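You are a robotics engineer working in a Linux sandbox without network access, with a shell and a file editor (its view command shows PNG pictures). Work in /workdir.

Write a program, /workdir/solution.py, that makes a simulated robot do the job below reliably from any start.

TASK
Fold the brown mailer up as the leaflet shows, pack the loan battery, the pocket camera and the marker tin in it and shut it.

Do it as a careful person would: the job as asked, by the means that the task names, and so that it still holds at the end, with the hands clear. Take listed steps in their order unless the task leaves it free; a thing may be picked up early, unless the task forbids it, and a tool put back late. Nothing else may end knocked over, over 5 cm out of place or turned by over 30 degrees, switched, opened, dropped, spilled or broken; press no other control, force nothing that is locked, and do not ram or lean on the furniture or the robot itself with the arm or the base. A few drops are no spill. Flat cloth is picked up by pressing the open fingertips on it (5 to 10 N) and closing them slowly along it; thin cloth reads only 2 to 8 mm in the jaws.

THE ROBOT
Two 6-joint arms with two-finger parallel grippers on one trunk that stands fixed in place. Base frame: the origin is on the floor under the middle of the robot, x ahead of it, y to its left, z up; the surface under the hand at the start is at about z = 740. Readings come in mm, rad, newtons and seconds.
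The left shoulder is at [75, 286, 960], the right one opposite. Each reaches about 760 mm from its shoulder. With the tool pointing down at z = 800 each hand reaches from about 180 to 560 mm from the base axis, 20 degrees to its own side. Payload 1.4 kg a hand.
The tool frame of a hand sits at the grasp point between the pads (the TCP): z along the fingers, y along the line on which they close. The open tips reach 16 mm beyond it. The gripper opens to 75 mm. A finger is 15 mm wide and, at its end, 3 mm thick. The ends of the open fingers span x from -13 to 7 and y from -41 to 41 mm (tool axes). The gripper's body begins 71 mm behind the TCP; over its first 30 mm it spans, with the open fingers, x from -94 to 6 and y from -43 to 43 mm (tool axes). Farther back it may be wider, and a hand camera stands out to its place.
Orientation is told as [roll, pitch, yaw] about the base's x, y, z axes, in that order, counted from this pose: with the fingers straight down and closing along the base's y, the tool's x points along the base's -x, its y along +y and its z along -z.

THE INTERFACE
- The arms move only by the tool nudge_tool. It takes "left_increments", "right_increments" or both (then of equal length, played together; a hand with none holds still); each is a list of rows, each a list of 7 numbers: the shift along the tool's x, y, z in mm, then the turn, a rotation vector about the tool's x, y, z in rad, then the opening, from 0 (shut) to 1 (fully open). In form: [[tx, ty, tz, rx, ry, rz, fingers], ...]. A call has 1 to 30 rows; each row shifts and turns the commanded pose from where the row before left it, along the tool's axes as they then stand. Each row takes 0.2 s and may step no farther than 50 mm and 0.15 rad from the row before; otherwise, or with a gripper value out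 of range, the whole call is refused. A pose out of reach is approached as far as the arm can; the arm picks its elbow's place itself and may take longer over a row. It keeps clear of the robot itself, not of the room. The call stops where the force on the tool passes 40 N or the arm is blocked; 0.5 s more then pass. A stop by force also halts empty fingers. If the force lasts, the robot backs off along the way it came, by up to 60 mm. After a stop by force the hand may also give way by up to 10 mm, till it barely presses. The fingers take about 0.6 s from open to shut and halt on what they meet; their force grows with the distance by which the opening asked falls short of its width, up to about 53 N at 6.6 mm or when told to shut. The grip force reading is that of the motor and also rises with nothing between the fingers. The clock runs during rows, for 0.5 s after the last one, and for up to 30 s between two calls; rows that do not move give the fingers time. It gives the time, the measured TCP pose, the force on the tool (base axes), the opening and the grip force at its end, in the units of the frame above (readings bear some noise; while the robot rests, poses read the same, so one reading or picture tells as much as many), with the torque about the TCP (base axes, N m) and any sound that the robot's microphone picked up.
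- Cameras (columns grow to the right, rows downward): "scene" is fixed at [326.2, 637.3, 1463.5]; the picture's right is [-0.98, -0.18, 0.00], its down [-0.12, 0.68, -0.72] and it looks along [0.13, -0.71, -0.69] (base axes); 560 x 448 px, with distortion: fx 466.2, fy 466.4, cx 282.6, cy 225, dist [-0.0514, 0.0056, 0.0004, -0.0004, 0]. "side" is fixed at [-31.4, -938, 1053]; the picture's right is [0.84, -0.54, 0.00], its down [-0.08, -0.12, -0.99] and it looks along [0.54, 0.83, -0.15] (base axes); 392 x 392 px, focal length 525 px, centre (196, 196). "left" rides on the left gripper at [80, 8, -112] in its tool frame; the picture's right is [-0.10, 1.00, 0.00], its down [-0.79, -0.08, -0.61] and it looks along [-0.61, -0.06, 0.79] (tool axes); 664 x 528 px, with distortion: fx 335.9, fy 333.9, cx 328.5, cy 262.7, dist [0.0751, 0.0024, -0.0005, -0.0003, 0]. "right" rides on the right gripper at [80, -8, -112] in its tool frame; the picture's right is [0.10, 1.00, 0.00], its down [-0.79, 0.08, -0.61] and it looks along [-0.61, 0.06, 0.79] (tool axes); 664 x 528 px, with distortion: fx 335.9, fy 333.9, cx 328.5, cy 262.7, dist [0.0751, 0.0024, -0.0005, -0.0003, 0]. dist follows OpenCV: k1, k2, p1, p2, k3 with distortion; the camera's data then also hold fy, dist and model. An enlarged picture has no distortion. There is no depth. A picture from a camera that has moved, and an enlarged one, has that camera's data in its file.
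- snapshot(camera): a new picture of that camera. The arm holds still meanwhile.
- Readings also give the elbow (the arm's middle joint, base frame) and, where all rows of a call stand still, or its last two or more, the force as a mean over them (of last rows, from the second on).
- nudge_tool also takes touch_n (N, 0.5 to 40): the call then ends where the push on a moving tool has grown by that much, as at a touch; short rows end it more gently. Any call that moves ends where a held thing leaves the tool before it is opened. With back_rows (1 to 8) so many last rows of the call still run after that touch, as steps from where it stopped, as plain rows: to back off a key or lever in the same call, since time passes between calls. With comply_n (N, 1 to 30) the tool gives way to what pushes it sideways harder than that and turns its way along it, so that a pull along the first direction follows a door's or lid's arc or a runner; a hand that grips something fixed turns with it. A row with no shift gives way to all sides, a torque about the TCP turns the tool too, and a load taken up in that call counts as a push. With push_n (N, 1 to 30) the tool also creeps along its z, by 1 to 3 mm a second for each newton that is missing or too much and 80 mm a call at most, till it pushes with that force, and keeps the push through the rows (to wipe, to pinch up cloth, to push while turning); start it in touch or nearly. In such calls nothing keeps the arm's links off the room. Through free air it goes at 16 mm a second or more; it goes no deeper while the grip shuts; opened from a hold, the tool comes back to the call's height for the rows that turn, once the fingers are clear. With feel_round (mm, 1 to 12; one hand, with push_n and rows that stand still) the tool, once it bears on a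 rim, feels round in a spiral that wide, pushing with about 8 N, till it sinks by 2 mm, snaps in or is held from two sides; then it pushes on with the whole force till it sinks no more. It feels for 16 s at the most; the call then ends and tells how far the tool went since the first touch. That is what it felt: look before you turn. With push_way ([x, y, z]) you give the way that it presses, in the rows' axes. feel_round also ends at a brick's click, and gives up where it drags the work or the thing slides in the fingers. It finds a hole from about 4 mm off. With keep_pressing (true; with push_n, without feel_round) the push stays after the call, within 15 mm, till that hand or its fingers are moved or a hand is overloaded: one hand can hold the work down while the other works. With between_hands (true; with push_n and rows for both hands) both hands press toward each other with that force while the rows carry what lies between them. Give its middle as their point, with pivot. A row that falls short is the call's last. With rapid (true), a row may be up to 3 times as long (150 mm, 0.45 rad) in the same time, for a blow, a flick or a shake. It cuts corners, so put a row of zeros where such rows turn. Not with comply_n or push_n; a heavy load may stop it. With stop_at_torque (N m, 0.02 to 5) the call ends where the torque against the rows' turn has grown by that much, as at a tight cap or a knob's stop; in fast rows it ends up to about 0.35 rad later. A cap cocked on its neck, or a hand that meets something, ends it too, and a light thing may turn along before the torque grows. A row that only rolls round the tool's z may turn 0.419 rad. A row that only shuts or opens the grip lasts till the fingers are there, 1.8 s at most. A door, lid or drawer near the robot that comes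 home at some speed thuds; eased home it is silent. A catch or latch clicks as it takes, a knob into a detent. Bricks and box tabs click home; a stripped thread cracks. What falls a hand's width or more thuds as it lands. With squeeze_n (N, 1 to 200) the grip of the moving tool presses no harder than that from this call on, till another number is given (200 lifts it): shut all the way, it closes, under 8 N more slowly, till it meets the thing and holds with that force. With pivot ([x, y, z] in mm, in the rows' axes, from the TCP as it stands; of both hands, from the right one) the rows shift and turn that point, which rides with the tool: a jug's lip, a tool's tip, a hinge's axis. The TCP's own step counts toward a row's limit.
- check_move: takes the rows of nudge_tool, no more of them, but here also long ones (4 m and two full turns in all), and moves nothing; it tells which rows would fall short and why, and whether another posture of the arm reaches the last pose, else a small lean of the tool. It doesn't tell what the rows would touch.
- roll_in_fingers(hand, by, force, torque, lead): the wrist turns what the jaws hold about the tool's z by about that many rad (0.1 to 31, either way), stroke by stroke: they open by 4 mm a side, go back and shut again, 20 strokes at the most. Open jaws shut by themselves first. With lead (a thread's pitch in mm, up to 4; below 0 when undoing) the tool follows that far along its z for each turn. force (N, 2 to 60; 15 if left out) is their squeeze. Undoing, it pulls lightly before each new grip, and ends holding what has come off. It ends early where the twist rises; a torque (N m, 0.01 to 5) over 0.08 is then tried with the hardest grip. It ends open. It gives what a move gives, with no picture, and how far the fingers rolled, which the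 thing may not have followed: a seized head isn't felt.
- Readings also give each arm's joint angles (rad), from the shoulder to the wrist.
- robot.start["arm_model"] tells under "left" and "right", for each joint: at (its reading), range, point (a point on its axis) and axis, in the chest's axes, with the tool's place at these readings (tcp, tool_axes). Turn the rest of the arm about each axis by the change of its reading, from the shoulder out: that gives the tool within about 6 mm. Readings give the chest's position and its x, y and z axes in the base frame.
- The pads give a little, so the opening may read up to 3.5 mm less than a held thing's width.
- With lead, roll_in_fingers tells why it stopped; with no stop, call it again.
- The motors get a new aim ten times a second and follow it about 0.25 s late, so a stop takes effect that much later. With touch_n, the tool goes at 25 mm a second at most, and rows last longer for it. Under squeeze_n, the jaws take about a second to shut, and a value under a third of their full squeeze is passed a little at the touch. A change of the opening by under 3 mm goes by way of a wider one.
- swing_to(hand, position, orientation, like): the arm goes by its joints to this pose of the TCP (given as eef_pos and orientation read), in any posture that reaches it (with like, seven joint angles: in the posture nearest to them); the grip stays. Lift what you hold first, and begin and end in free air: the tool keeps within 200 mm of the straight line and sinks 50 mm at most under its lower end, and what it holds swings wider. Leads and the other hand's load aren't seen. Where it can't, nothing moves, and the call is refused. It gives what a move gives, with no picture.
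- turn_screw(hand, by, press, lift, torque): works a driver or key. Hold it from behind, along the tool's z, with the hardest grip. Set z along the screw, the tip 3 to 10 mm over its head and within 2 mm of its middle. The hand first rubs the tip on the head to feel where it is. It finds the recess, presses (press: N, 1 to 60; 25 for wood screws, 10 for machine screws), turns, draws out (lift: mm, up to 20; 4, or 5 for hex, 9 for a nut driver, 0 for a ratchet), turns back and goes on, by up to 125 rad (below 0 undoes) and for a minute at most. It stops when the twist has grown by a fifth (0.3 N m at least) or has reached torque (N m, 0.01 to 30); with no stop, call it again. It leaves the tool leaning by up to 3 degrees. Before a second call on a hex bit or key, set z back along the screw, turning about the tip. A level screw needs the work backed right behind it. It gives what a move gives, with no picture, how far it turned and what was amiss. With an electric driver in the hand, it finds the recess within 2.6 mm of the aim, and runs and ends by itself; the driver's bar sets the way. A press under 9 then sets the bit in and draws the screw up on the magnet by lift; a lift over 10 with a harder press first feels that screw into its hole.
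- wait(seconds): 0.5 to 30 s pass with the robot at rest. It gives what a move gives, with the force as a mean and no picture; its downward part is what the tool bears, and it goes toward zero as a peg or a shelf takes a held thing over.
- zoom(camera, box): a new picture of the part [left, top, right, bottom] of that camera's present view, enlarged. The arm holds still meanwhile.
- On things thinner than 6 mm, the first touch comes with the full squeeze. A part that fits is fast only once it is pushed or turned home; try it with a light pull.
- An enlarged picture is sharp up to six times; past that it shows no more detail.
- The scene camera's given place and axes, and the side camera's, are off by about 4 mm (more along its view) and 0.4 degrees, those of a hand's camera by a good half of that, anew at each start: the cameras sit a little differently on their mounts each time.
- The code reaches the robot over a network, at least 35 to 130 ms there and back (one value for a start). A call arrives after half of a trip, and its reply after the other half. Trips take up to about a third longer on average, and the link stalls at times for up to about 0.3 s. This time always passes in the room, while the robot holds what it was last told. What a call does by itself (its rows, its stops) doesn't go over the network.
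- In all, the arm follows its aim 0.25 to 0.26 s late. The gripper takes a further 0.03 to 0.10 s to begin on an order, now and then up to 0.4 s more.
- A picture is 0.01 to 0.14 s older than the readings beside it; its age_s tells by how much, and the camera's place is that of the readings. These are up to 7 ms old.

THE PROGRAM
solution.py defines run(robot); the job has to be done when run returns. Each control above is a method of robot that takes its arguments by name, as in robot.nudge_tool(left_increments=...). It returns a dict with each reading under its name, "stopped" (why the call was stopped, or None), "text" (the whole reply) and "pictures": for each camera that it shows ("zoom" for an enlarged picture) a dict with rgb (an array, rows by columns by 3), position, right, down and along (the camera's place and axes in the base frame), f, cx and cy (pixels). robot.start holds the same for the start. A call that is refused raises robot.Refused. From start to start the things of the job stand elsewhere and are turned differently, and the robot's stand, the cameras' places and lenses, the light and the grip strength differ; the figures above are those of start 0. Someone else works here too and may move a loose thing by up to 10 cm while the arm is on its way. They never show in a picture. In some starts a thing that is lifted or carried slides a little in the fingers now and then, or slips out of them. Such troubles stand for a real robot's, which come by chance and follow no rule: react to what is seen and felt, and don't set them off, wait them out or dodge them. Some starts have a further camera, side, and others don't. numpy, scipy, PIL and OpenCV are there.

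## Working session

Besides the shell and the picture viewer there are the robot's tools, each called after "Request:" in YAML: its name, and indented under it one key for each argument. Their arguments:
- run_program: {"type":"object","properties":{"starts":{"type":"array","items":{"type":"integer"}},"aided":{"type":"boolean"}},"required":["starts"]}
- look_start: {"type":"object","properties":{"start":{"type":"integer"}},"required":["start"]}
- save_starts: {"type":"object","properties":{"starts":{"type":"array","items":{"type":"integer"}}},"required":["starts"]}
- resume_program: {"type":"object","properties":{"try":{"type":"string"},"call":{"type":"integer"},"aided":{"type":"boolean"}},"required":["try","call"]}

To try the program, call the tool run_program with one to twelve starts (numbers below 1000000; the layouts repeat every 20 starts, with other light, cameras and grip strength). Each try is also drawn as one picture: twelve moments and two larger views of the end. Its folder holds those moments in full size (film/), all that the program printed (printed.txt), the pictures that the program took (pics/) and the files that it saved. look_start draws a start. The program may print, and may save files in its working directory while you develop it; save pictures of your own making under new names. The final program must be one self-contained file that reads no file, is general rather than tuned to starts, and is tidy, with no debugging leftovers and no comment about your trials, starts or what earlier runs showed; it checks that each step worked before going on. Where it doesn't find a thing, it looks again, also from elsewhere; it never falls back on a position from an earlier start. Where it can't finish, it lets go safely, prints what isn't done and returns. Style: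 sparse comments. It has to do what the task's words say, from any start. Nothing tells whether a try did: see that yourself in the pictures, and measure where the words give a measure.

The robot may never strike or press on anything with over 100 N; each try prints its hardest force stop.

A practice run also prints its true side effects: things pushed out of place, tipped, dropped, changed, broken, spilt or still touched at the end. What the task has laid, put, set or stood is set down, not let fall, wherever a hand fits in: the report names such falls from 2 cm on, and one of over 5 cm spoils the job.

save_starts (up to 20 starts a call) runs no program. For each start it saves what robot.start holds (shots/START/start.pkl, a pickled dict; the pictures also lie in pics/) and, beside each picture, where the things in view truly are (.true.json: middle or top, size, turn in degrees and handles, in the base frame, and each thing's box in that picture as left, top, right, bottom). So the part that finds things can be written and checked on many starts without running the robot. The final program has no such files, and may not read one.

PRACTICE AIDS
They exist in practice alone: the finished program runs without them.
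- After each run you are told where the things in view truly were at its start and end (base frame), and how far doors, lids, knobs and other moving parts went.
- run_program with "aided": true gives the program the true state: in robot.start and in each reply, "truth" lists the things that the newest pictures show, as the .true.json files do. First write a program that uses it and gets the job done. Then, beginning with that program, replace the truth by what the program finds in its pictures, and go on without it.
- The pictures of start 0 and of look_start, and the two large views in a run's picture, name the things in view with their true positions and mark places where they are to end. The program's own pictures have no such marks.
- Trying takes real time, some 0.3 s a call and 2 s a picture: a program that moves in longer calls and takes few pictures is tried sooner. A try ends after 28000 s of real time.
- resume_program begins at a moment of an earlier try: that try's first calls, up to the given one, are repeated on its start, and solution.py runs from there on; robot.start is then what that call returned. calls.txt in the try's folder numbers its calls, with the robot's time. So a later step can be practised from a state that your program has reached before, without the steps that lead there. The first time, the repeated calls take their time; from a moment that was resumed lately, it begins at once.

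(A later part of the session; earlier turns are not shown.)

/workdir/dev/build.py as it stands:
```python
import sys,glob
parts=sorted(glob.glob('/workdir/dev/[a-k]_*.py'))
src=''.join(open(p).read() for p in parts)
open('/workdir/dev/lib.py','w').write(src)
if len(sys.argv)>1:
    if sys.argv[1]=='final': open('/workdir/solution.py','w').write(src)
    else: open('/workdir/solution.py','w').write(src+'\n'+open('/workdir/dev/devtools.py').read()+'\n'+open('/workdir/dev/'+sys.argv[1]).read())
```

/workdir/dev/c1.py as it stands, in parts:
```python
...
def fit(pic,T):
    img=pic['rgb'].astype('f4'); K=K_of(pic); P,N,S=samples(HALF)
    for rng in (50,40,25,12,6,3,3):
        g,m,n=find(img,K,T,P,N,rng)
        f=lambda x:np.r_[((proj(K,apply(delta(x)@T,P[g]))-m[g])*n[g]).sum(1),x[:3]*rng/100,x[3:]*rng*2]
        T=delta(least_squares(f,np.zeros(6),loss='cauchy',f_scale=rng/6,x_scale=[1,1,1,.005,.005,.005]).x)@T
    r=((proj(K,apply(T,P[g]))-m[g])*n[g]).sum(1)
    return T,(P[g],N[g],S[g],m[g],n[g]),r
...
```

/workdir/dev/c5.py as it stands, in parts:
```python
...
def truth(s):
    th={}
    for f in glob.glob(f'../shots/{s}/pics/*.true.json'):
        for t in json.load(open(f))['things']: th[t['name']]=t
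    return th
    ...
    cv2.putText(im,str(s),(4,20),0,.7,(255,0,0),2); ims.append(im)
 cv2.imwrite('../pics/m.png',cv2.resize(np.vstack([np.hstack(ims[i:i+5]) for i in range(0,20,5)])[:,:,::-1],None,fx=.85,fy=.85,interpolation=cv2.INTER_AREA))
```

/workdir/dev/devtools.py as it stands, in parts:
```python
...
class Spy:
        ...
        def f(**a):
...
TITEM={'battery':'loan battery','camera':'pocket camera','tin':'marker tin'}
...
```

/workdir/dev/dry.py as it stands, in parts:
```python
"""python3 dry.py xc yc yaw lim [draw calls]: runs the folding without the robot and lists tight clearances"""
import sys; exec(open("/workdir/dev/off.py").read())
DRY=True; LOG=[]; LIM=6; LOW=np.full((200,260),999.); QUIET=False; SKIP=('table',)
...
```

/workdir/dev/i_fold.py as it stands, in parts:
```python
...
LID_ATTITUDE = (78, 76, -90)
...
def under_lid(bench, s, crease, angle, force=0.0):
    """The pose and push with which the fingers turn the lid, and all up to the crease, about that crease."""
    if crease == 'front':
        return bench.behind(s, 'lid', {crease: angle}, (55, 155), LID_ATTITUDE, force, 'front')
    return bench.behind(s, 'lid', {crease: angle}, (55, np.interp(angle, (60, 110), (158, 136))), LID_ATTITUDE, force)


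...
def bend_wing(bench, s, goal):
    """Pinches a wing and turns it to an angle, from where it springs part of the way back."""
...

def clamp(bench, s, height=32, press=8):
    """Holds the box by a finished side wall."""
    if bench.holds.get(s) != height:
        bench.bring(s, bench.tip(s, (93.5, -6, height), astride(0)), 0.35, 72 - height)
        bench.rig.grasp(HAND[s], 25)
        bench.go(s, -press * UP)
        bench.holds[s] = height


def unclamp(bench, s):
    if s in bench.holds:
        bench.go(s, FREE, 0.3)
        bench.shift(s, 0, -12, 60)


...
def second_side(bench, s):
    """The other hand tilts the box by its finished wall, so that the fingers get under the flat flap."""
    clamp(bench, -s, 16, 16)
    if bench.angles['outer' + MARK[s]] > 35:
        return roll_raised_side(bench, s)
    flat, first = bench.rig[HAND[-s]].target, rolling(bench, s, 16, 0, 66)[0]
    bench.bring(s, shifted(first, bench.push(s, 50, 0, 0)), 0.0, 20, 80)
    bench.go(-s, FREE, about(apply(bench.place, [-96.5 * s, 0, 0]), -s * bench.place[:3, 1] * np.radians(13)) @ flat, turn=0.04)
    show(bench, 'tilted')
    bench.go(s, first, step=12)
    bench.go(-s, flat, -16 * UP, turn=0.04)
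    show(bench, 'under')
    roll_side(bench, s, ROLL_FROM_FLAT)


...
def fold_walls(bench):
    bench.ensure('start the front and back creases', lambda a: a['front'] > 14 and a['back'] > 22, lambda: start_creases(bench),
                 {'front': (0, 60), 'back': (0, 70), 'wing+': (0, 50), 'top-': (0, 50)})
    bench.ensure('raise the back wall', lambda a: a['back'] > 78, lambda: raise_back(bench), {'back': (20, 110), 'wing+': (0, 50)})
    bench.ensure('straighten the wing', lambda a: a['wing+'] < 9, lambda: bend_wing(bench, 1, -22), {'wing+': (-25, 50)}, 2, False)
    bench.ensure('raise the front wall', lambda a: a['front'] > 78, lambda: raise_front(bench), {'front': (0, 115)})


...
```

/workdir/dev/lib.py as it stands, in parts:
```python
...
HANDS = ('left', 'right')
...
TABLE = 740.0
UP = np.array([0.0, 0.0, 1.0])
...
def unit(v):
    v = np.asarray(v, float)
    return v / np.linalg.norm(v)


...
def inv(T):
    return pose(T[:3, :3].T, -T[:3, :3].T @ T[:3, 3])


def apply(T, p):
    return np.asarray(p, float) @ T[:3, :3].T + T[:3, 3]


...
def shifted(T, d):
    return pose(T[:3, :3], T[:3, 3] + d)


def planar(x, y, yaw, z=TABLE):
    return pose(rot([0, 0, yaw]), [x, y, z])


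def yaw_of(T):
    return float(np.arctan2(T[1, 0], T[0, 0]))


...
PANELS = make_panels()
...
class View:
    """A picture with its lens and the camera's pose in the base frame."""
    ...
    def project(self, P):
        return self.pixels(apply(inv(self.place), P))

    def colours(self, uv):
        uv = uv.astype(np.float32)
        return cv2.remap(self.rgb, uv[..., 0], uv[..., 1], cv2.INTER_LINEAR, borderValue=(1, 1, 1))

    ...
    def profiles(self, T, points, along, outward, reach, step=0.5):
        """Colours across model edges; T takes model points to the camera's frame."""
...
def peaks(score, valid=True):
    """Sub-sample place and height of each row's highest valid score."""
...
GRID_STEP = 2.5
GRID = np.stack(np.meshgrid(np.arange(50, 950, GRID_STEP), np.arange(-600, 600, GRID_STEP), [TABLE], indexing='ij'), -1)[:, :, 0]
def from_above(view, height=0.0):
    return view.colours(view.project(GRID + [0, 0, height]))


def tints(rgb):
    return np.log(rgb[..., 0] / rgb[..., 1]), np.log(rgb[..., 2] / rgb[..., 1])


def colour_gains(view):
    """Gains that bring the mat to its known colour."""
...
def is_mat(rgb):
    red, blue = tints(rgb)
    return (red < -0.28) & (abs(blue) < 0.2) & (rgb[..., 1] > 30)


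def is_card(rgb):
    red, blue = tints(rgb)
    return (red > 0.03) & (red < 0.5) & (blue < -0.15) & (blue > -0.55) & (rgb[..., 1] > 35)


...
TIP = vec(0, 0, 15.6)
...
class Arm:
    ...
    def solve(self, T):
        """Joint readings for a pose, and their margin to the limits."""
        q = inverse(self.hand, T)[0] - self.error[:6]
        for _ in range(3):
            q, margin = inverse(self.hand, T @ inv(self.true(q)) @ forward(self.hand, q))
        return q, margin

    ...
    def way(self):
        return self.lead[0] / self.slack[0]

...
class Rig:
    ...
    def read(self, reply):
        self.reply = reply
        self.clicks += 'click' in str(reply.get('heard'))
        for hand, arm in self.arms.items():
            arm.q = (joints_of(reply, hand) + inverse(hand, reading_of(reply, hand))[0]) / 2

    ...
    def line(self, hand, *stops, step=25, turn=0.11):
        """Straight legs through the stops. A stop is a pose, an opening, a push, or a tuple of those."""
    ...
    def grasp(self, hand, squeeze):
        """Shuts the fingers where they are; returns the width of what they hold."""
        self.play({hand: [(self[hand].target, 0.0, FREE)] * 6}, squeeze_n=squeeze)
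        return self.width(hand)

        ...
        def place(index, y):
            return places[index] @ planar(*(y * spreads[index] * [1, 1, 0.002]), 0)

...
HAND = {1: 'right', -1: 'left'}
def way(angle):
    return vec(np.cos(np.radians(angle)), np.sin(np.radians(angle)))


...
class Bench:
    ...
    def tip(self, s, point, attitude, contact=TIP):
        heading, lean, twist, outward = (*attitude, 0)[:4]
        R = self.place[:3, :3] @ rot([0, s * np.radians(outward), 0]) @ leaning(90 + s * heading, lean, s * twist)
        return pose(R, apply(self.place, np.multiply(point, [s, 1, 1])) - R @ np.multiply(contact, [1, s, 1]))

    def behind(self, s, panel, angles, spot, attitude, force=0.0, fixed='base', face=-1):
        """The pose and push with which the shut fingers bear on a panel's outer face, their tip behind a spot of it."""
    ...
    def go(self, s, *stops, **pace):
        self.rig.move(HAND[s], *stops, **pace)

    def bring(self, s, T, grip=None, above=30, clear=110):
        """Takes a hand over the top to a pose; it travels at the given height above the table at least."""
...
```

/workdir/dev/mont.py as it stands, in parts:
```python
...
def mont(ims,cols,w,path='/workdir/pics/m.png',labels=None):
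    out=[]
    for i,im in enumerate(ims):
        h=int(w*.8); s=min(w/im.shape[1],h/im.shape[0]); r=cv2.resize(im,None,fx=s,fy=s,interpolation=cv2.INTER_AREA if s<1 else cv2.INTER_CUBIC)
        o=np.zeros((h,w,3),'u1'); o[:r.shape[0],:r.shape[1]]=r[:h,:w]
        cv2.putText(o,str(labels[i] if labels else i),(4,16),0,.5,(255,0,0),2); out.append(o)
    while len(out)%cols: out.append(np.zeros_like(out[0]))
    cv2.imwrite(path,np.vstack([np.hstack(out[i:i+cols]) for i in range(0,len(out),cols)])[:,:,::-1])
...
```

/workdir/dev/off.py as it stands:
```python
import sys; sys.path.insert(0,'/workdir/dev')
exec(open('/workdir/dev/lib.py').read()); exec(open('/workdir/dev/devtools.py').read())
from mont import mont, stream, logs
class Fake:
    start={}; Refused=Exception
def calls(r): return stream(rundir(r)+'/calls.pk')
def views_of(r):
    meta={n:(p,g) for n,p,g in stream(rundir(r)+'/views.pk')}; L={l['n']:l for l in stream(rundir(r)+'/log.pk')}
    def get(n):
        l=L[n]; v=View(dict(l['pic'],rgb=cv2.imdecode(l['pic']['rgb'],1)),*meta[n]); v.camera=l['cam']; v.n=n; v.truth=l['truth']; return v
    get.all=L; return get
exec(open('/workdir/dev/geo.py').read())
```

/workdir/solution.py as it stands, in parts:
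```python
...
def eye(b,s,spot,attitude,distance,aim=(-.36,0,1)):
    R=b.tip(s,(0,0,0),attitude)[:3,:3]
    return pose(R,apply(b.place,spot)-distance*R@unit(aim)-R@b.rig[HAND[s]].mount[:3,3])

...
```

```bash
cd /workdir/dev; python3 - <<'E'
p='i_fold.py'; s=open(p).read()
s=s.replace('''    return bench.behind(s, 'lid', {crease: angle}, (55, np.interp(angle, (60, 110), (158, 136))), LID_ATTITUDE, force)
''','''    T, push = bench.behind(s, 'lid', {crease: angle}, (55, np.interp(angle, (60, 110), (158, 136))), LID_ATTITUDE, force)
    return shifted(T, max(0, TABLE + 32 - apply(T, TIP)[2]) * UP), push
''')
s=s.replace("bend_wing(bench, 1, -22)","bend_wing(bench, 1, -14)")
a=s.index('def clamp('); b=s.index('def unclamp(')
s=s[:a]+'''def clamp(bench, s, v=-18, height=32, lean=46, press=8):
    """Holds the box by a finished side wall."""
    if bench.holds.get(s) != height:
        bench.bring(s, bench.tip(s, (93.5, v, height), (0, lean, 0)), 0.35, 72 - height)
        bench.rig.grasp(HAND[s], 25)
        bench.go(s, -press * UP)
        bench.holds[s] = height


'''+s[b:]
s=s.replace("clamp(bench, -s, 16, 16)","clamp(bench, -s, -5, 16, 35, 16)")
open(p,'w').write(s)
E
python3 build.py; for c in "335 0" "335 50" "335 -50" "435 0" "435 50" "435 -50"; do echo "== $c"; python3 dry.py $c -90 -10; done; python3 dry.py 385 0 -90 3 | grep -v "ear\|shut_lid\|fold_wing [0-9]"
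cat > q.py <<'E'
exec(open('/workdir/dev/off.py').read())
L=np.load('low.npy'); im=cv2.applyColorMap(np.uint8(np.clip(L,0,90)*2.8),cv2.COLORMAP_JET); im[L>90]=255; im[L<42]=(0,0,0); im[(L>=42)&(L<50)]=(255,0,255); im=cv2.resize(im,None,fx=5,fy=5,interpolation=0)
for p in PANELS.values(): cv2.polylines(im,[np.int32(p[3]+[650,500])],True,(0,200,0))
im=im[::-1].copy()
for u in range(-500,501,100): cv2.line(im,(650+u,0),(650+u,999),(128,128,128)); cv2.putText(im,str(u),(650+u,790),0,.5,(0,0,255))
for v in range(-300,301,100): cv2.line(im,(0,500-v),(1299,500-v),(128,128,128)); cv2.putText(im,str(v),(150,500-v),0,.5,(0,0,255))
cv2.imwrite('../pics/m.png',im[180:800,130:1170])
E
python3 q.py
```

```text
== 335 0
21 bring<hold<start_creases 18 l:shelf=0(cam@14)
22 bring<hold<start_creases 2 l:shelf=0(stick@0)
23 hold<start_creases 4 l:shelf=0(stick@0)
26 bring<hold<start_creases 11 l:shelf=0(stick@0)
29 bend_by_lid<start_creases 11 arms=9(finger/tip@10)
41 bend_by_lid<raise_back 32 r:reach=9(@31) r:shelf=9(cam@31)
52 bring<raise_front<fold_walls 11 r:shelf=0(finger@10)
53 bring<raise_front 2 r:shelf=0(finger@0)
54 raise_front 11 r:shelf=0(finger@0)
58 bring<fold_ear<fold_ears 8 r:shelf=0(stick@6)
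59 bring<fold_ear 2 r:shelf=0(stick@0)
60 fold_ear 4 r:shelf=0(stick@0)
61 swing<fold_ear 23 r:shelf=0(stick@0)
76 bring<fold_ear<fold_ears 7 l:shelf=0(cam@4)
77 bring<fold_ear 2 l:shelf=0(stick@0)
78 fold_ear 4 l:shelf=0(stick@0)
79 swing<fold_ear 23 l:shelf=0(stick@0)
90 shift<fold_ears 7 r:shelf=10(cam@4)
95 bring<raise_side<first_side 16 l:shelf=0(cam@12)
96 bring<raise_side 1 l:shelf=0(stick@0)
97 raise_side 3 l:shelf=0(cam@0)
98 grasp<pinch<raise_side 6 l:shelf=0(cam@0)
99 raise_side 19 l:shelf=0(cam@0)
100 raise_side 7 l:shelf=2(cam@6)
101 raise_side 4 l:shelf=2(cam@0)
103 bring<roll_raised_side<first_side 15 l:shelf=0(cam@14)
104 bring<roll_raised_side<first_side 3 l:shelf=0(cam@0)
105 roll_side<roll_raised_side<first_side 26 l:shelf=0(cam@0)
106 roll_side<roll_raised_side<first_side 4 l:shelf=0(cam@3)
107 roll_side<roll_raised_side<first_side 11 l:shelf=0(cam@0)
108 roll_side<roll_raised_side<first_side 10 l:shelf=0(cam@0)
109 roll_side<roll_raised_side<first_side 10 l:shelf=0(cam@0)
110 roll_side<roll_raised_side<first_side 6 l:shelf=0(cam@0)
111 shift<roll_side<roll_raised_side 4 l:shelf=0(cam@0)
112 bring<watch<inspect<fold_sides 13 l:shelf=0(cam@0)
115 bring<clamp<second_side 14 l:shelf=5(cam@13)
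116 bring<clamp<second_side 5 l:shelf=0(cam@0)
117 grasp<clamp<second_side 6 l:shelf=0(cam@0)
118 clamp<second_side 4 l:shelf=0(cam@0)
119 bring<second_side<fold_sides 18 r:shelf=0(cam@14)
120 bring<second_side 2 r:shelf=0(cam@0)
121 second_side 10 l:shelf=0(cam@0)
122 second_side 5 r:shelf=0(cam@0) r:reach=9(@4)
123 second_side 10 l:shelf=0(cam@0)
124 roll_side<second_side 28 r:shelf=0(cam@0)
125 roll_side<second_side 4 r:shelf=0(cam@3)
126 roll_side<second_side 11 r:shelf=0(cam@0)
127 roll_side<second_side<fold_sides 10 r:shelf=0(cam@0)
128 roll_side<second_side<fold_sides 10 r:shelf=0(cam@0)
129 roll_side<second_side 6 r:shelf=0(cam@0)
130 shift<roll_side<second_side 4 r:shelf=0(cam@0)
131 bring<watch<inspect<fold_sides 13 r:shelf=0(cam@0)
132 unclamp<fold_sides 5 l:shelf=0(cam@0)
133 shift<unclamp<fold_sides 4 l:shelf=0(cam@0)
134 bring<watch<inspect 13 l:shelf=0(cam@0)
135 bring<clamp<fold_wing 14 l:shelf=0(cam@10)
136 bring<clamp<fold_wing 4 l:shelf=0(stick@0)
137 grasp<clamp<fold_wing 6 l:shelf=0(stick@0)
138 clamp<fold_wing 2 l:shelf=0(stick@0)
154 unclamp<shut 3 l:shelf=0(stick@0)
155 shift<unclamp<shut 4 l:shelf=0(stick@0)
156 bring<watch<inspect<shut 13 l:shelf=0(cam@0)
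157 bring<clamp<fold_wing 14 r:shelf=0(cam@10)
158 bring<clamp<fold_wing 4 r:shelf=0(stick@0)
159 grasp<clamp<fold_wing 6 r:shelf=0(stick@0)
160 clamp<fold_wing 2 r:shelf=0(stick@0)
179 fold_tuck 19 l:reach=-15(@18)
180 fold_tuck 9 l:reach=-15(@0)
183 unclamp<shut 3 r:shelf=0(stick@0)
184 shift<unclamp<shut 4 r:shelf=0(stick@0)
185 bring<watch<inspect<shut 13 r:shelf=0(cam@0)
195 shift<shut_lid 3 l:shelf=0(body@2)
199 bring<watch<inspect<shut 10 l:shelf=0(body@0)
200 calls 595.8000000000001 s
== 335 50
21 bring<hold<start_creases 18 l:shelf=0(cam@14)
22 bring<hold<start_creases 2 l:shelf=0(stick@0)
23 hold<start_creases 4 l:shelf=0(stick@0)
26 bring<hold<start_creases 11 l:shelf=0(stick@0)
29 bend_by_lid<start_creases 11 arms=9(finger/tip@10)
41 bend_by_lid<raise_back 32 r:reach=0(@31) r:shelf=9(cam@31)
42 bend_by_lid<raise_back 12 r:reach=6(@0)
52 bring<raise_front<fold_walls 11 r:shelf=0(finger@10)
53 bring<raise_front 2 r:shelf=0(finger@0)
54 raise_front 11 r:shelf=0(finger@0)
58 bring<fold_ear<fold_ears 8 r:shelf=0(stick@6)
59 bring<fold_ear 2 r:shelf=0(stick@0)
60 fold_ear 4 r:shelf=0(stick@0)
61 swing<fold_ear 23 r:shelf=0(stick@0)
76 bring<fold_ear<fold_ears 7 l:shelf=0(cam@4)
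77 bring<fold_ear 2 l:shelf=0(stick@0)
78 fold_ear 4 l:shelf=0(stick@0)
79 swing<fold_ear 23 l:shelf=0(stick@0)
90 shift<fold_ears 7 r:shelf=10(cam@4)
95 bring<raise_side<first_side 15 l:shelf=0(cam@10)
96 bring<raise_side 1 l:shelf=0(stick@0)
97 raise_side 3 l:shelf=0(cam@0)
98 grasp<pinch<raise_side 6 l:shelf=0(cam@0)
99 raise_side 19 l:shelf=0(cam@0)
100 raise_side 7 l:shelf=2(cam@6)
101 raise_side 4 l:shelf=2(cam@0)
103 bring<roll_raised_side<first_side 14 l:shelf=0(cam@12)
104 bring<roll_raised_side<first_side 3 l:shelf=0(cam@0)
105 roll_side<roll_raised_side<first_side 26 l:shelf=0(cam@0)
106 roll_side<roll_raised_side<first_side 4 l:shelf=0(cam@3)
107 roll_side<roll_raised_side<first_side 11 l:shelf=0(cam@0)
108 roll_side<roll_raised_side<first_side 10 l:shelf=0(cam@0)
109 roll_side<roll_raised_side<first_side 10 l:shelf=0(cam@0)
110 roll_side<roll_raised_side<first_side 6 l:shelf=0(cam@0)
111 shift<roll_side<roll_raised_side 4 l:shelf=0(cam@0)
112 bring<watch<inspect<fold_sides 13 l:shelf=0(cam@0)
115 bring<clamp<second_side 13 l:shelf=5(cam@12)
116 bring<clamp<second_side 5 l:shelf=0(cam@0)
117 grasp<clamp<second_side 6 l:shelf=0(cam@0)
118 clamp<second_side 4 l:shelf=0(cam@0)
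119 bring<second_side<fold_sides 19 r:shelf=0(cam@14)
120 bring<second_side 2 r:shelf=0(cam@0) r:reach=9(@1)
121 second_side 10 l:shelf=0(cam@0)
122 second_side 5 r:reach=-22(@4) r:shelf=0(cam@0)
123 second_side 10 l:shelf=0(cam@0)
124 roll_side<second_side 28 r:reach=-17(@0) r:shelf=0(cam@0)
125 roll_side<second_side 4 r:shelf=0(cam@3)
126 roll_side<second_side 11 r:shelf=0(cam@0)
127 roll_side<second_side<fold_sides 10 r:shelf=0(cam@0)
128 roll_side<second_side<fold_sides 10 r:shelf=0(cam@0)
129 roll_side<second_side 6 r:shelf=0(cam@0)
130 shift<roll_side<second_side 4 r:shelf=0(cam@0)
131 bring<watch<inspect<fold_sides 13 r:shelf=0(cam@0)
132 unclamp<fold_sides 5 l:shelf=0(cam@0)
133 shift<unclamp<fold_sides 4 l:shelf=0(cam@0)
134 bring<watch<inspect 13 l:shelf=0(cam@0)
135 bring<clamp<fold_wing 14 l:shelf=0(cam@10)
136 bring<clamp<fold_wing 4 l:shelf=0(stick@0)
137 grasp<clamp<fold_wing 6 l:shelf=0(stick@0)
138 clamp<fold_wing 2 l:shelf=0(stick@0)
154 unclamp<shut 3 l:shelf=0(stick@0)
155 shift<unclamp<shut 4 l:shelf=0(stick@0)
156 bring<watch<inspect<shut 13 l:shelf=0(cam@0)
157 bring<clamp<fold_wing 14 r:shelf=0(cam@10)
158 bring<clamp<fold_wing 4 r:shelf=0(stick@0)
159 grasp<clamp<fold_wing 6 r:shelf=0(stick@0)
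160 clamp<fold_wing 2 r:shelf=0(stick@0)
179 fold_tuck 19 l:reach=-13(@18)
180 fold_tuck 9 l:reach=-13(@0)
183 unclamp<shut 3 r:shelf=0(stick@0)
184 shift<unclamp<shut 4 r:shelf=0(stick@0)
185 bring<watch<inspect<shut 13 r:shelf=0(cam@0)
195 shift<shut_lid 3 l:reach=2(@2) l:shelf=0(body@2)
199 bring<watch<inspect<shut 10 l:reach=2(@0) l:shelf=0(body@0)
200 calls 595.6 s
== 335 -50
21 bring<hold<start_creases 17 l:shelf=0(stick@14)
22 bring<hold<start_creases 2 l:shelf=0(stick@0)
23 hold<start_creases 4 l:shelf=0(stick@0)
26 bring<hold<start_creases 11 l:shelf=0(stick@0)
29 bend_by_lid<start_creases 11 arms=9(finger/tip@10)
41 bend_by_lid<raise_back 32 r:shelf=9(cam@31)
49 bend_wing 8 r:reach=-3(@7)
52 bring<raise_front<fold_walls 11 r:shelf=0(finger@10)
53 bring<raise_front 2 r:shelf=0(finger@0)
54 raise_front 11 r:shelf=0(finger@0)
58 bring<fold_ear<fold_ears 8 r:shelf=0(stick@6)
59 bring<fold_ear 2 r:shelf=0(stick@0)
60 fold_ear 4 r:shelf=0(stick@0)
61 swing<fold_ear 23 r:shelf=0(stick@0)
76 bring<fold_ear<fold_ears 7 l:shelf=0(cam@4)
77 bring<fold_ear 2 l:shelf=0(stick@0)
78 fold_ear 4 l:shelf=0(stick@0)
79 swing<fold_ear 23 l:shelf=0(stick@0)
90 shift<fold_ears 7 r:shelf=10(cam@4)
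95 bring<raise_side<first_side 16 l:shelf=0(cam@12) l:reach=8(@15)
96 bring<raise_side 1 l:reach=8(@0) l:shelf=0(stick@0)
97 raise_side 3 l:shelf=0(cam@0)
98 grasp<pinch<raise_side 6 l:shelf=0(cam@0)
99 raise_side 19 l:shelf=0(cam@0)
100 raise_side 7 l:shelf=2(cam@6)
101 raise_side 4 l:shelf=2(cam@0)
103 bring<roll_raised_side<first_side 15 l:shelf=0(cam@12)
104 bring<roll_raised_side<first_side 3 l:shelf=0(cam@0)
105 roll_side<roll_raised_side<first_side 26 l:shelf=0(cam@0)
106 roll_side<roll_raised_side<first_side 4 l:shelf=0(cam@3)
107 roll_side<roll_raised_side<first_side 11 l:shelf=0(cam@0)
108 roll_side<roll_raised_side<first_side 10 l:shelf=0(cam@0)
109 roll_side<roll_raised_side<first_side 10 l:shelf=0(cam@0)
110 roll_side<roll_raised_side<first_side 6 l:shelf=0(cam@0)
111 shift<roll_side<roll_raised_side 4 l:shelf=0(cam@0)
112 bring<watch<inspect<fold_sides 13 l:shelf=0(cam@0)
115 bring<clamp<second_side 14 l:shelf=5(cam@13)
116 bring<clamp<second_side 5 l:shelf=0(cam@0)
117 grasp<clamp<second_side 6 l:shelf=0(cam@0)
118 clamp<second_side 4 l:shelf=0(cam@0)
119 bring<second_side<fold_sides 18 r:shelf=0(cam@12)
120 bring<second_side 2 r:shelf=0(cam@0)
121 second_side 10 l:shelf=0(cam@0)
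122 second_side 5 r:shelf=0(cam@0)
123 second_side 10 l:shelf=0(cam@0)
124 roll_side<second_side 28 r:shelf=0(cam@0)
125 roll_side<second_side 4 r:shelf=0(cam@3)
126 roll_side<second_side 11 r:shelf=0(cam@0)
127 roll_side<second_side<fold_sides 10 r:shelf=0(cam@0)
128 roll_side<second_side<fold_sides 10 r:shelf=0(cam@0)
129 roll_side<second_side 6 r:shelf=0(cam@0)
130 shift<roll_side<second_side 4 r:shelf=0(cam@0)
131 bring<watch<inspect<fold_sides 13 r:shelf=0(cam@0)
132 unclamp<fold_sides 5 l:shelf=0(cam@0)
133 shift<unclamp<fold_sides 4 l:shelf=0(cam@0)
134 bring<watch<inspect 13 l:shelf=0(cam@0)
135 bring<clamp<fold_wing 14 l:shelf=0(cam@10)
136 bring<clamp<fold_wing 4 l:shelf=0(stick@0)
137 grasp<clamp<fold_wing 6 l:shelf=0(stick@0)
138 clamp<fold_wing 2 l:shelf=0(stick@0)
154 unclamp<shut 3 l:shelf=0(stick@0)
155 shift<unclamp<shut 4 l:shelf=0(stick@0)
156 bring<watch<inspect<shut 13 l:shelf=0(cam@0)
157 bring<clamp<fold_wing 14 r:shelf=0(cam@10)
158 bring<clamp<fold_wing 4 r:shelf=0(stick@0)
159 grasp<clamp<fold_wing 6 r:shelf=0(stick@0)
160 clamp<fold_wing 2 r:shelf=0(stick@0)
179 fold_tuck 19 l:reach=-10(@18)
180 fold_tuck 9 l:reach=-10(@0)
183 unclamp<shut 3 r:shelf=0(stick@0)
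184 shift<unclamp<shut 4 r:shelf=0(stick@0)
185 bring<watch<inspect<shut 13 r:shelf=0(cam@0)
195 shift<shut_lid 3 l:shelf=0(body@2)
199 bring<watch<inspect<shut 10 l:shelf=0(body@0)
200 calls 595.6 s
== 435 0
29 bend_by_lid<start_creases 11 arms=9(finger/tip@10)
189 bring<shut_lid<shut 14 r:reach=-5(@13)
190 bring<shut_lid 3 r:reach=-5(@2)
191 shut_lid 4 r:reach=1(@0)
200 calls 593.0 s
== 435 50
29 bend_by_lid<start_creases 11 arms=9(finger/tip@10)
189 bring<shut_lid<shut 14 r:reach=-5(@13)
190 bring<shut_lid 3 r:reach=-5(@2)
191 shut_lid 3 r:reach=2(@0)
200 calls 593.8000000000001 s
== 435 -50
15 bring<prop_up<start_creases 12 r:reach=9(@11)
16 bring<prop_up<start_creases 3 r:reach=6(@2)
29 bend_by_lid<start_creases 11 arms=9(finger/tip@10)
31 shift<start_creases 6 r:reach=-5(@5)
33 bring<watch<inspect<fold_walls 18 r:reach=-5(@0)
38 bring<raise_back<fold_walls 16 r:reach=-5(@14)
39 bring<raise_back 2 r:reach=-5(@0)
40 raise_back 5 r:reach=8(@0)
49 bend_wing 8 r:reach=-4(@7)
186 bring<shut_lid<shut 11 l:reach=-1(@10)
187 bring<shut_lid 2 l:reach=3(@0)
189 bring<shut_lid<shut 14 r:reach=-9(@12)
190 bring<shut_lid 3 r:reach=-6(@0)
191 shut_lid 4 r:reach=2(@0)
200 calls 593.8000000000001 s
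31 shift<start_creases 6 r:wing+=-0(finger@0)
40 raise_back 5 r:wing+=-1(finger@4)
41 bend_by_lid<raise_back 32 r:lid=1(finger@0) r:wing+=-1(finger@0)
42 bend_by_lid<raise_back 12 r:wing+=-1(finger@11)
49 bend_wing 8 r:wing+=-1(finger@4)
121 second_side 10 l:top-=-1(finger@6) l:inner-=-1(finger@8)
123 second_side 10 l:top-=-1(finger@2) l:inner-=-1(finger@0)
150 fold_wing<shut 8 r:wing+=-1(finger@4) r:tuck=0(finger@4)
154 unclamp<shut 3 l:front=3(finger@0)
155 shift<unclamp<shut 4 l:front=3(finger@0)
165 bend_wing 15 l:wing-=-1(finger@2)
172 fold_wing<shut 8 l:wing-=-1(finger@4) l:tuck=0(finger@4)
183 unclamp<shut 3 r:front=3(finger@0)
184 shift<unclamp<shut 4 r:front=3(finger@0)
200 calls 594.8000000000001 s
```

View /workdir/pics/m.png

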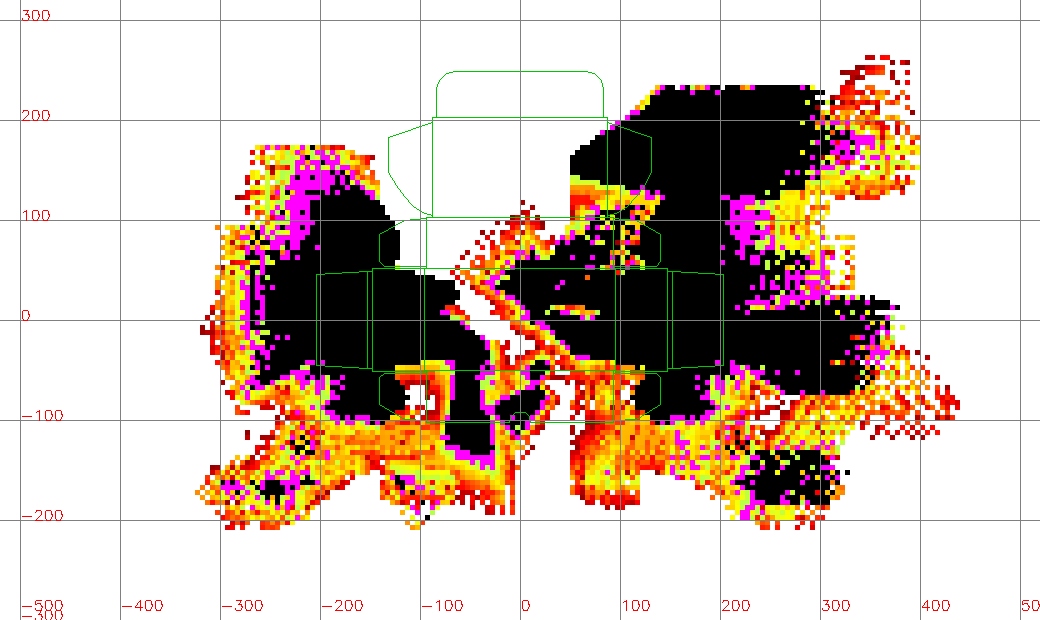

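```bash
cd /workdir/dev; cat > q.py <<'E'
exec(open('/workdir/dev/off.py').read())
from c5 import truth
S={}
for s in range(20):
  st=pickle.load(open(f'../shots/{s}/start.pkl','rb')); tr=truth(s)
  for c in ('scene',)+HANDS:
    p=st['pictures'][c]
    try: v=View(p,None,colour_gains(View(p)))
    except Exception as e: continue
    if c!='scene': continue
    for n,tn in TITEM.items():
        if tn not in tr: continue
        t=tr[tn]; uv=v.project(np.array(t['centre'])); r=int(30*v.focal[0]/np.linalg.norm(v.place[:3,3]-t['centre']))
        x=v.rgb[int(uv[1])-r:int(uv[1])+r,int(uv[0])-r:int(uv[0])+r].reshape(-1,3)
        if not len(x): continue
        R,B=tints(x); k={'battery':-B,'tin':R,'camera':x.min(1)}[n]; m=x[k>np.percentile(k,90)].mean(0)
        S.setdefault(n,[]).append([s,*tints(m),m[1]])
np.set_printoptions(precision=2)
for n,x in S.items(): print(n); print(np.array(x).T)
for s in range(20):
    tr=truth(s); print(s,[(k[:9],[int(a) for a in t['centre'][:2]],int(t['size'][2])) for k,t in tr.items() if not k.startswith('brown') and k not in TITEM.values() and abs(t['centre'][1])<480][:5])
E
python3 q.py
```

```text
battery
[[  0.     1.     2.     3.     4.     5.     6.     7.     8.     9.    10.    11.    12.    13.    14.    15.    16.    17.    18.    19.  ]
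 [  0.17   0.2    0.13   0.13   0.21   0.15   0.18   0.16   0.15   0.17   0.16   0.18   0.16   0.14   0.17   0.15   0.19   0.17   0.15   0.16]
 [ -1.23  -1.45  -1.55  -1.47  -1.65  -1.62  -1.37  -1.13  -1.68  -1.32  -1.44  -1.52  -1.28  -1.05  -1.4   -1.27  -1.65  -1.48  -1.5   -1.54]
 [120.85  98.92  94.24 114.46  85.38 108.97 116.1  144.86  95.38 125.15 128.22 119.2  142.37 147.15  94.88 113.08  90.72 108.59  99.48  83.82]]
camera
[[  0.     1.     2.     3.     4.     5.     6.     7.     8.     9.    10.    11.    12.    13.    14.    15.    16.    17.    18.    19.  ]
 [  0.     0.03   0.    -0.01  -0.     0.    -0.01  -0.     0.04  -0.02   0.     0.02  -0.15  -0.02   0.01  -0.01  -0.04  -0.03  -0.02   0.01]
 [ -0.04  -0.05  -0.03  -0.03  -0.03  -0.04  -0.03  -0.04  -0.11  -0.03  -0.04  -0.04  -0.08  -0.04  -0.05  -0.01  -0.03  -0.03  -0.03   0.  ]
 [217.8  186.59 218.95 231.76 223.81 192.95 201.63 210.72  46.75 217.82 204.67 232.14 122.82 198.51 191.18  79.89 189.47 206.37 228.62 183.22]]
tin
[[  0.     1.     2.     3.     4.     5.     6.     7.     8.     9.    10.    11.    12.    13.    14.    15.    16.    17.    18.    19.  ]
 [  0.6    0.61   0.73   0.57   0.54   0.72   0.56   0.72   0.73   0.49   0.68   0.84   0.58   0.68   0.55   0.09   0.64   0.57   0.49   0.03]
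 [ -0.06  -0.06  -0.07  -0.08  -0.05  -0.09  -0.07  -0.08  -0.09  -0.07  -0.08  -0.08  -0.08  -0.06  -0.06  -0.09  -0.05  -0.08  -0.04  -0.1 ]
 [100.75 110.45  88.06 106.23 119.41  79.6  115.07  84.6   87.24 106.05  92.79  78.41 105.75  80.05 100.92  29.33  98.5   99.33 128.74  37.24]]
0 [('marker bl', [494, -395], 24)]
1 []
2 [('marker bl', [514, -395], 24)]
3 []
4 []
5 []
6 [('marker bl', [464, -445], 24)]
7 []
8 [('marker bl', [464, -395], 24)]
9 []
10 []
11 []
12 []
13 [('marker bl', [364, -445], 24)]
14 [('marker bl', [359, -445], 24)]
15 []
16 []
17 [('marker bl', [544, -445], 24)]
18 []
19 []
```

```bash
cd /workdir/dev; cat > h_items.py <<'E'


# ---------------------------------------------------------------- seeing the three things
# A thing's frame: origin on the table under its middle (the camera's: of its body), x along its length or its lens.

THINGS = {'battery': (70, 40, 26), 'camera': (36, 36, 28), 'tin': (46, 46, 24)}
CIRCLE = np.array([[*way(a), 0] for a in range(0, 360, 15)])


def corners(name):
    """The corners of what stands out in colour: the body, or the top of the mirroring tin."""
    length, width, height = THINGS[name]
    if name == 'tin':
        return CIRCLE * width / 2 + height * UP
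    return np.array([[x * length / 2, y * width / 2, z * height] for x in (-1, 1) for y in (-1, 1) for z in (0, 1)])


def footprint(name):
    length, width, _ = THINGS[name]
    if name == 'tin':
        return CIRCLE[::3] * width / 2
    body = [[x * length / 2, y * width / 2, 0] for x in (-1, 0, 1) for y in (-1, 0, 1)]
    return np.array(body + [[36, -11, 0], [36, 11, 0]] * (name == 'camera'))


def is_yellow(rgb):
    red, blue = tints(rgb)
    return (blue < -0.75) & (red > -0.05) & (red < 0.36) & (rgb[..., 1] > 35)


def is_red(rgb):
    red, blue = tints(rgb)
    return (red > 0.42) & (abs(blue + 0.07) < 0.2) & (rgb[..., 0] > 60)


def is_grey(rgb, least=45):
    red, blue = tints(rgb)
    return (red > -0.26) & (red < 0.12) & (abs(blue + 0.02) < 0.13) & (rgb[..., 1] > least)


def blobs(view, name):
    """Spots on the table where the view shows a patch of the thing's colour and size."""
    rgb = from_above(view, THINGS[name][2])
    mask, close, trim, least, most = {'battery': (is_yellow(rgb), 9, 3, 500, 7000), 'tin': (is_red(rgb), 5, 3, 150, 1600),
                                      'camera': (is_grey(rgb, 135), 3, 7, 500, 3600)}[name]
    mask = cv2.morphologyEx(np.uint8(mask), cv2.MORPH_CLOSE, np.ones((close, close), np.uint8))
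    _, _, stats, middles = cv2.connectedComponentsWithStats(cv2.morphologyEx(mask, cv2.MORPH_OPEN, np.ones((trim, trim), np.uint8)))
    return [GRID[0, 0, :2] + m[::-1] * GRID_STEP for m, area in zip(middles, stats[:, 4] * GRID_STEP ** 2) if least < area < most]


def match_outline(view, name, place, reach):
    """Points of the thing's outline, where they show in the picture, the normals there, and if found or hidden."""
    P = corners(name)
    ring = P[cv2.convexHull(np.float32(view.project(apply(place, P))), returnPoints=False)[:, 0]]
    rows = [(a + (b - a) * (i + 0.5) / n, unit(b - a)) for a, b in zip(ring, np.roll(ring, -1, 0))
            for n in [max(1, int(np.linalg.norm(b - a) / 5))] for i in range(n)]
    points, along = (np.array(x) for x in zip(*rows))
    T = inv(view.place) @ place
    pixels = view.focal[0] / np.linalg.norm(T[:3, 3])
    uv, n, offsets, rgb = view.profiles(T, points, along, (points - P.mean(0)) / 30, (reach + 3) * pixels, pixels / 2)
    own = is_yellow(rgb) if name == 'battery' else is_grey(rgb) | is_red(rgb) * (name == 'tin')
    ground = ~own & (rgb.max(2) > 60) if name == 'battery' else is_mat(rgb) | is_card(rgb)
    share = rgb / rgb.sum(2, keepdims=True)
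    change = np.linalg.norm(share[:, 8:-4] - share[:, 4:-8], axis=2)
    at, height = peaks(change, own[:, 1:-11] & ground[:, 11:-1])
    return points, uv + n * (offsets[6] + pixels / 2 * at)[:, None], n, height > 0.02, rgb[:, len(offsets) // 2].max(1) < 60


def fit_thing(view, name, place):
    """The thing's place near a guess, and the share of its outline that bears it out."""
    for reach in (12, 7, 4, 2.5):
        points, seen, n, found, _ = match_outline(view, name, place, reach)
        if found.sum() < 8:
            return place, 0.0

        def misses(x):
            return ((view.project(apply(place @ planar(x[0], x[1], x[2] / 25 * (name != 'tin'), 0), points)) - seen) * n).sum(1)[found]
        r, step = misses(np.zeros(3)), np.zeros(3)
        J = np.column_stack([misses(d) - r for d in np.eye(3)])
        for _ in range(4):
            weight = 1 / (1 + ((r + J @ step) / np.abs(J).max() / reach * 4) ** 2)
            step = -np.linalg.solve(J.T @ (J * weight[:, None]) + 0.02 * np.eye(3), J.T @ (weight * r))
        place = place @ planar(step[0], step[1], step[2] / 25, 0)
    *_, found, hidden = match_outline(view, name, place, 1.5)
    return place, found.sum() / max((found | ~hidden).sum(), 0.7 * len(found))


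def top_colours(view, name, place, points):
    return view.colours(view.project(apply(place, points))[None])[0]


def find_thing(view, name):
    """The thing's place and how well it fits, or None."""
    best = None
    for spot in blobs(view, name):
        starts = {'battery': range(0, 180, 30), 'camera': range(0, 90, 30), 'tin': (0,)}[name]
        place, share = max((fit_thing(view, name, planar(*spot, np.radians(yaw))) for yaw in starts), key=lambda fit: fit[1])
        top = top_colours(view, name, place, np.vstack([CIRCLE * r for r in (5, 10, 14)]) + THINGS[name][2] * UP)
        if name == 'camera':
            lens = np.array([[x, y, z] for x in (24, 29, 34) for y, z in ((-6, 17), (0, 23), (6, 17))])
            turns = [place @ planar(0, 0, k * np.pi / 2, 0) for k in range(4)]
            dark = [(top_colours(view, name, T, lens).max(1) < 0.42 * np.median(top)).mean() for T in turns]
            place, share = turns[np.argmax(dark)], share * (is_grey(top, 120).mean() > 0.7) * (max(dark) > 0.3)
        if share > (0.55 if best is None else best[1]) and (name != 'tin' or is_red(top).mean() > 0.15):
            best = place, share
    return best
E
python3 build.py; cat > q.py <<'E'
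exec(open('/workdir/dev/off.py').read())
from c5 import truth
ims=[];lab=[]
for s in range(20):
  st=pickle.load(open(f'../shots/{s}/start.pkl','rb')); tr=truth(s); line=f'{s:2}'
  for c in ('scene',):
    p=st['pictures'][c]; v=View(p,None,colour_gains(View(p)))
    for n,tn in TITEM.items():
        t0=time.time(); f=find_thing(v,n); t=tr.get(tn)
        if t is None: continue
        if f is None: line+=f' | {n} none({len(blobs(v,n))})'; uv=np.int32(v.project(np.array(t['centre']))); ims.append(p['rgb'][uv[1]-30:uv[1]+30,uv[0]-37:uv[0]+37]); lab.append(f'{s} {n}'); continue
        c_=apply(f[0],[9*(n=='camera'),0,0]); line+=f" | {n} {c_[0]-t['centre'][0]:.0f},{c_[1]-t['centre'][1]:.0f} y{(np.degrees(yaw_of(f[0]))-t['yaw'])%(180 if n=='battery' else 360):.0f} {f[1]:.2f} {time.time()-t0:.2f}s"
  print(line)
mont(ims,7,180,labels=lab)
E
python3 q.py
```

```text
 0 | battery 1,6 y179 0.80 0.06s | camera none(10) | tin none(2)
 1 | battery 3,4 y0 0.82 0.05s | camera none(4) | tin 5,4 y317 1.00 0.02s
 2 | battery none(1) | camera -1,2 y267 0.92 0.07s | tin -1,-3 y57 1.00 0.03s
 3 | battery none(1) | camera 8,9 y271 0.84 0.05s | tin 8,6 y113 0.83 0.02s
 4 | battery 0,-6 y1 0.98 0.05s | camera 6,-15 y262 0.96 0.10s | tin 2,-13 y233 0.71 0.02s
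 5 | battery none(1) | camera 2,-3 y267 1.00 0.04s | tin 4,-4 y338 1.00 0.02s
 6 | battery 5,-2 y0 0.89 0.05s | camera none(4) | tin 6,-4 y46 0.67 0.02s
 7 | battery 4,6 y180 0.89 0.05s | camera -4,22 y91 0.81 0.07s | tin 2,11 y76 0.92 0.02s
 8 | battery 4,2 y179 0.90 0.05s | camera none(6) | tin 3,4 y199 0.96 0.02s
 9 | battery 8,-6 y1 0.61 0.08s | camera none(7) | tin 4,0 y285 0.82 0.02s
10 | battery -0,-8 y179 0.76 0.05s | camera -11,11 y91 0.97 0.06s | tin -5,-5 y213 0.71 0.02s
11 | battery none(2) | camera none(5) | tin -2,1 y38 1.00 0.02s
12 | battery -5,-0 y180 0.91 0.05s | camera none(3) | tin -7,5 y203 0.67 0.02s
13 | battery none(1) | camera 10,11 y274 0.94 0.06s | tin 9,10 y285 0.83 0.02s
14 | battery -0,-4 y175 0.78 0.05s | camera none(8) | tin -3,-6 y318 1.00 0.02s
15 | battery 10,-7 y1 0.81 0.05s | camera none(7) | tin none(1)
16 | battery 3,-12 y179 0.67 0.05s | camera none(3) | tin none(4)
17 | battery 4,-0 y178 0.96 0.05s | camera 6,-7 y269 0.95 0.10s | tin 2,-1 y56 0.79 0.02s
18 | battery 5,-6 y178 0.78 0.05s | camera none(4) | tin none(6)
19 | battery none(1) | camera 10,-18 y257 0.84 0.08s | tin none(3)
```

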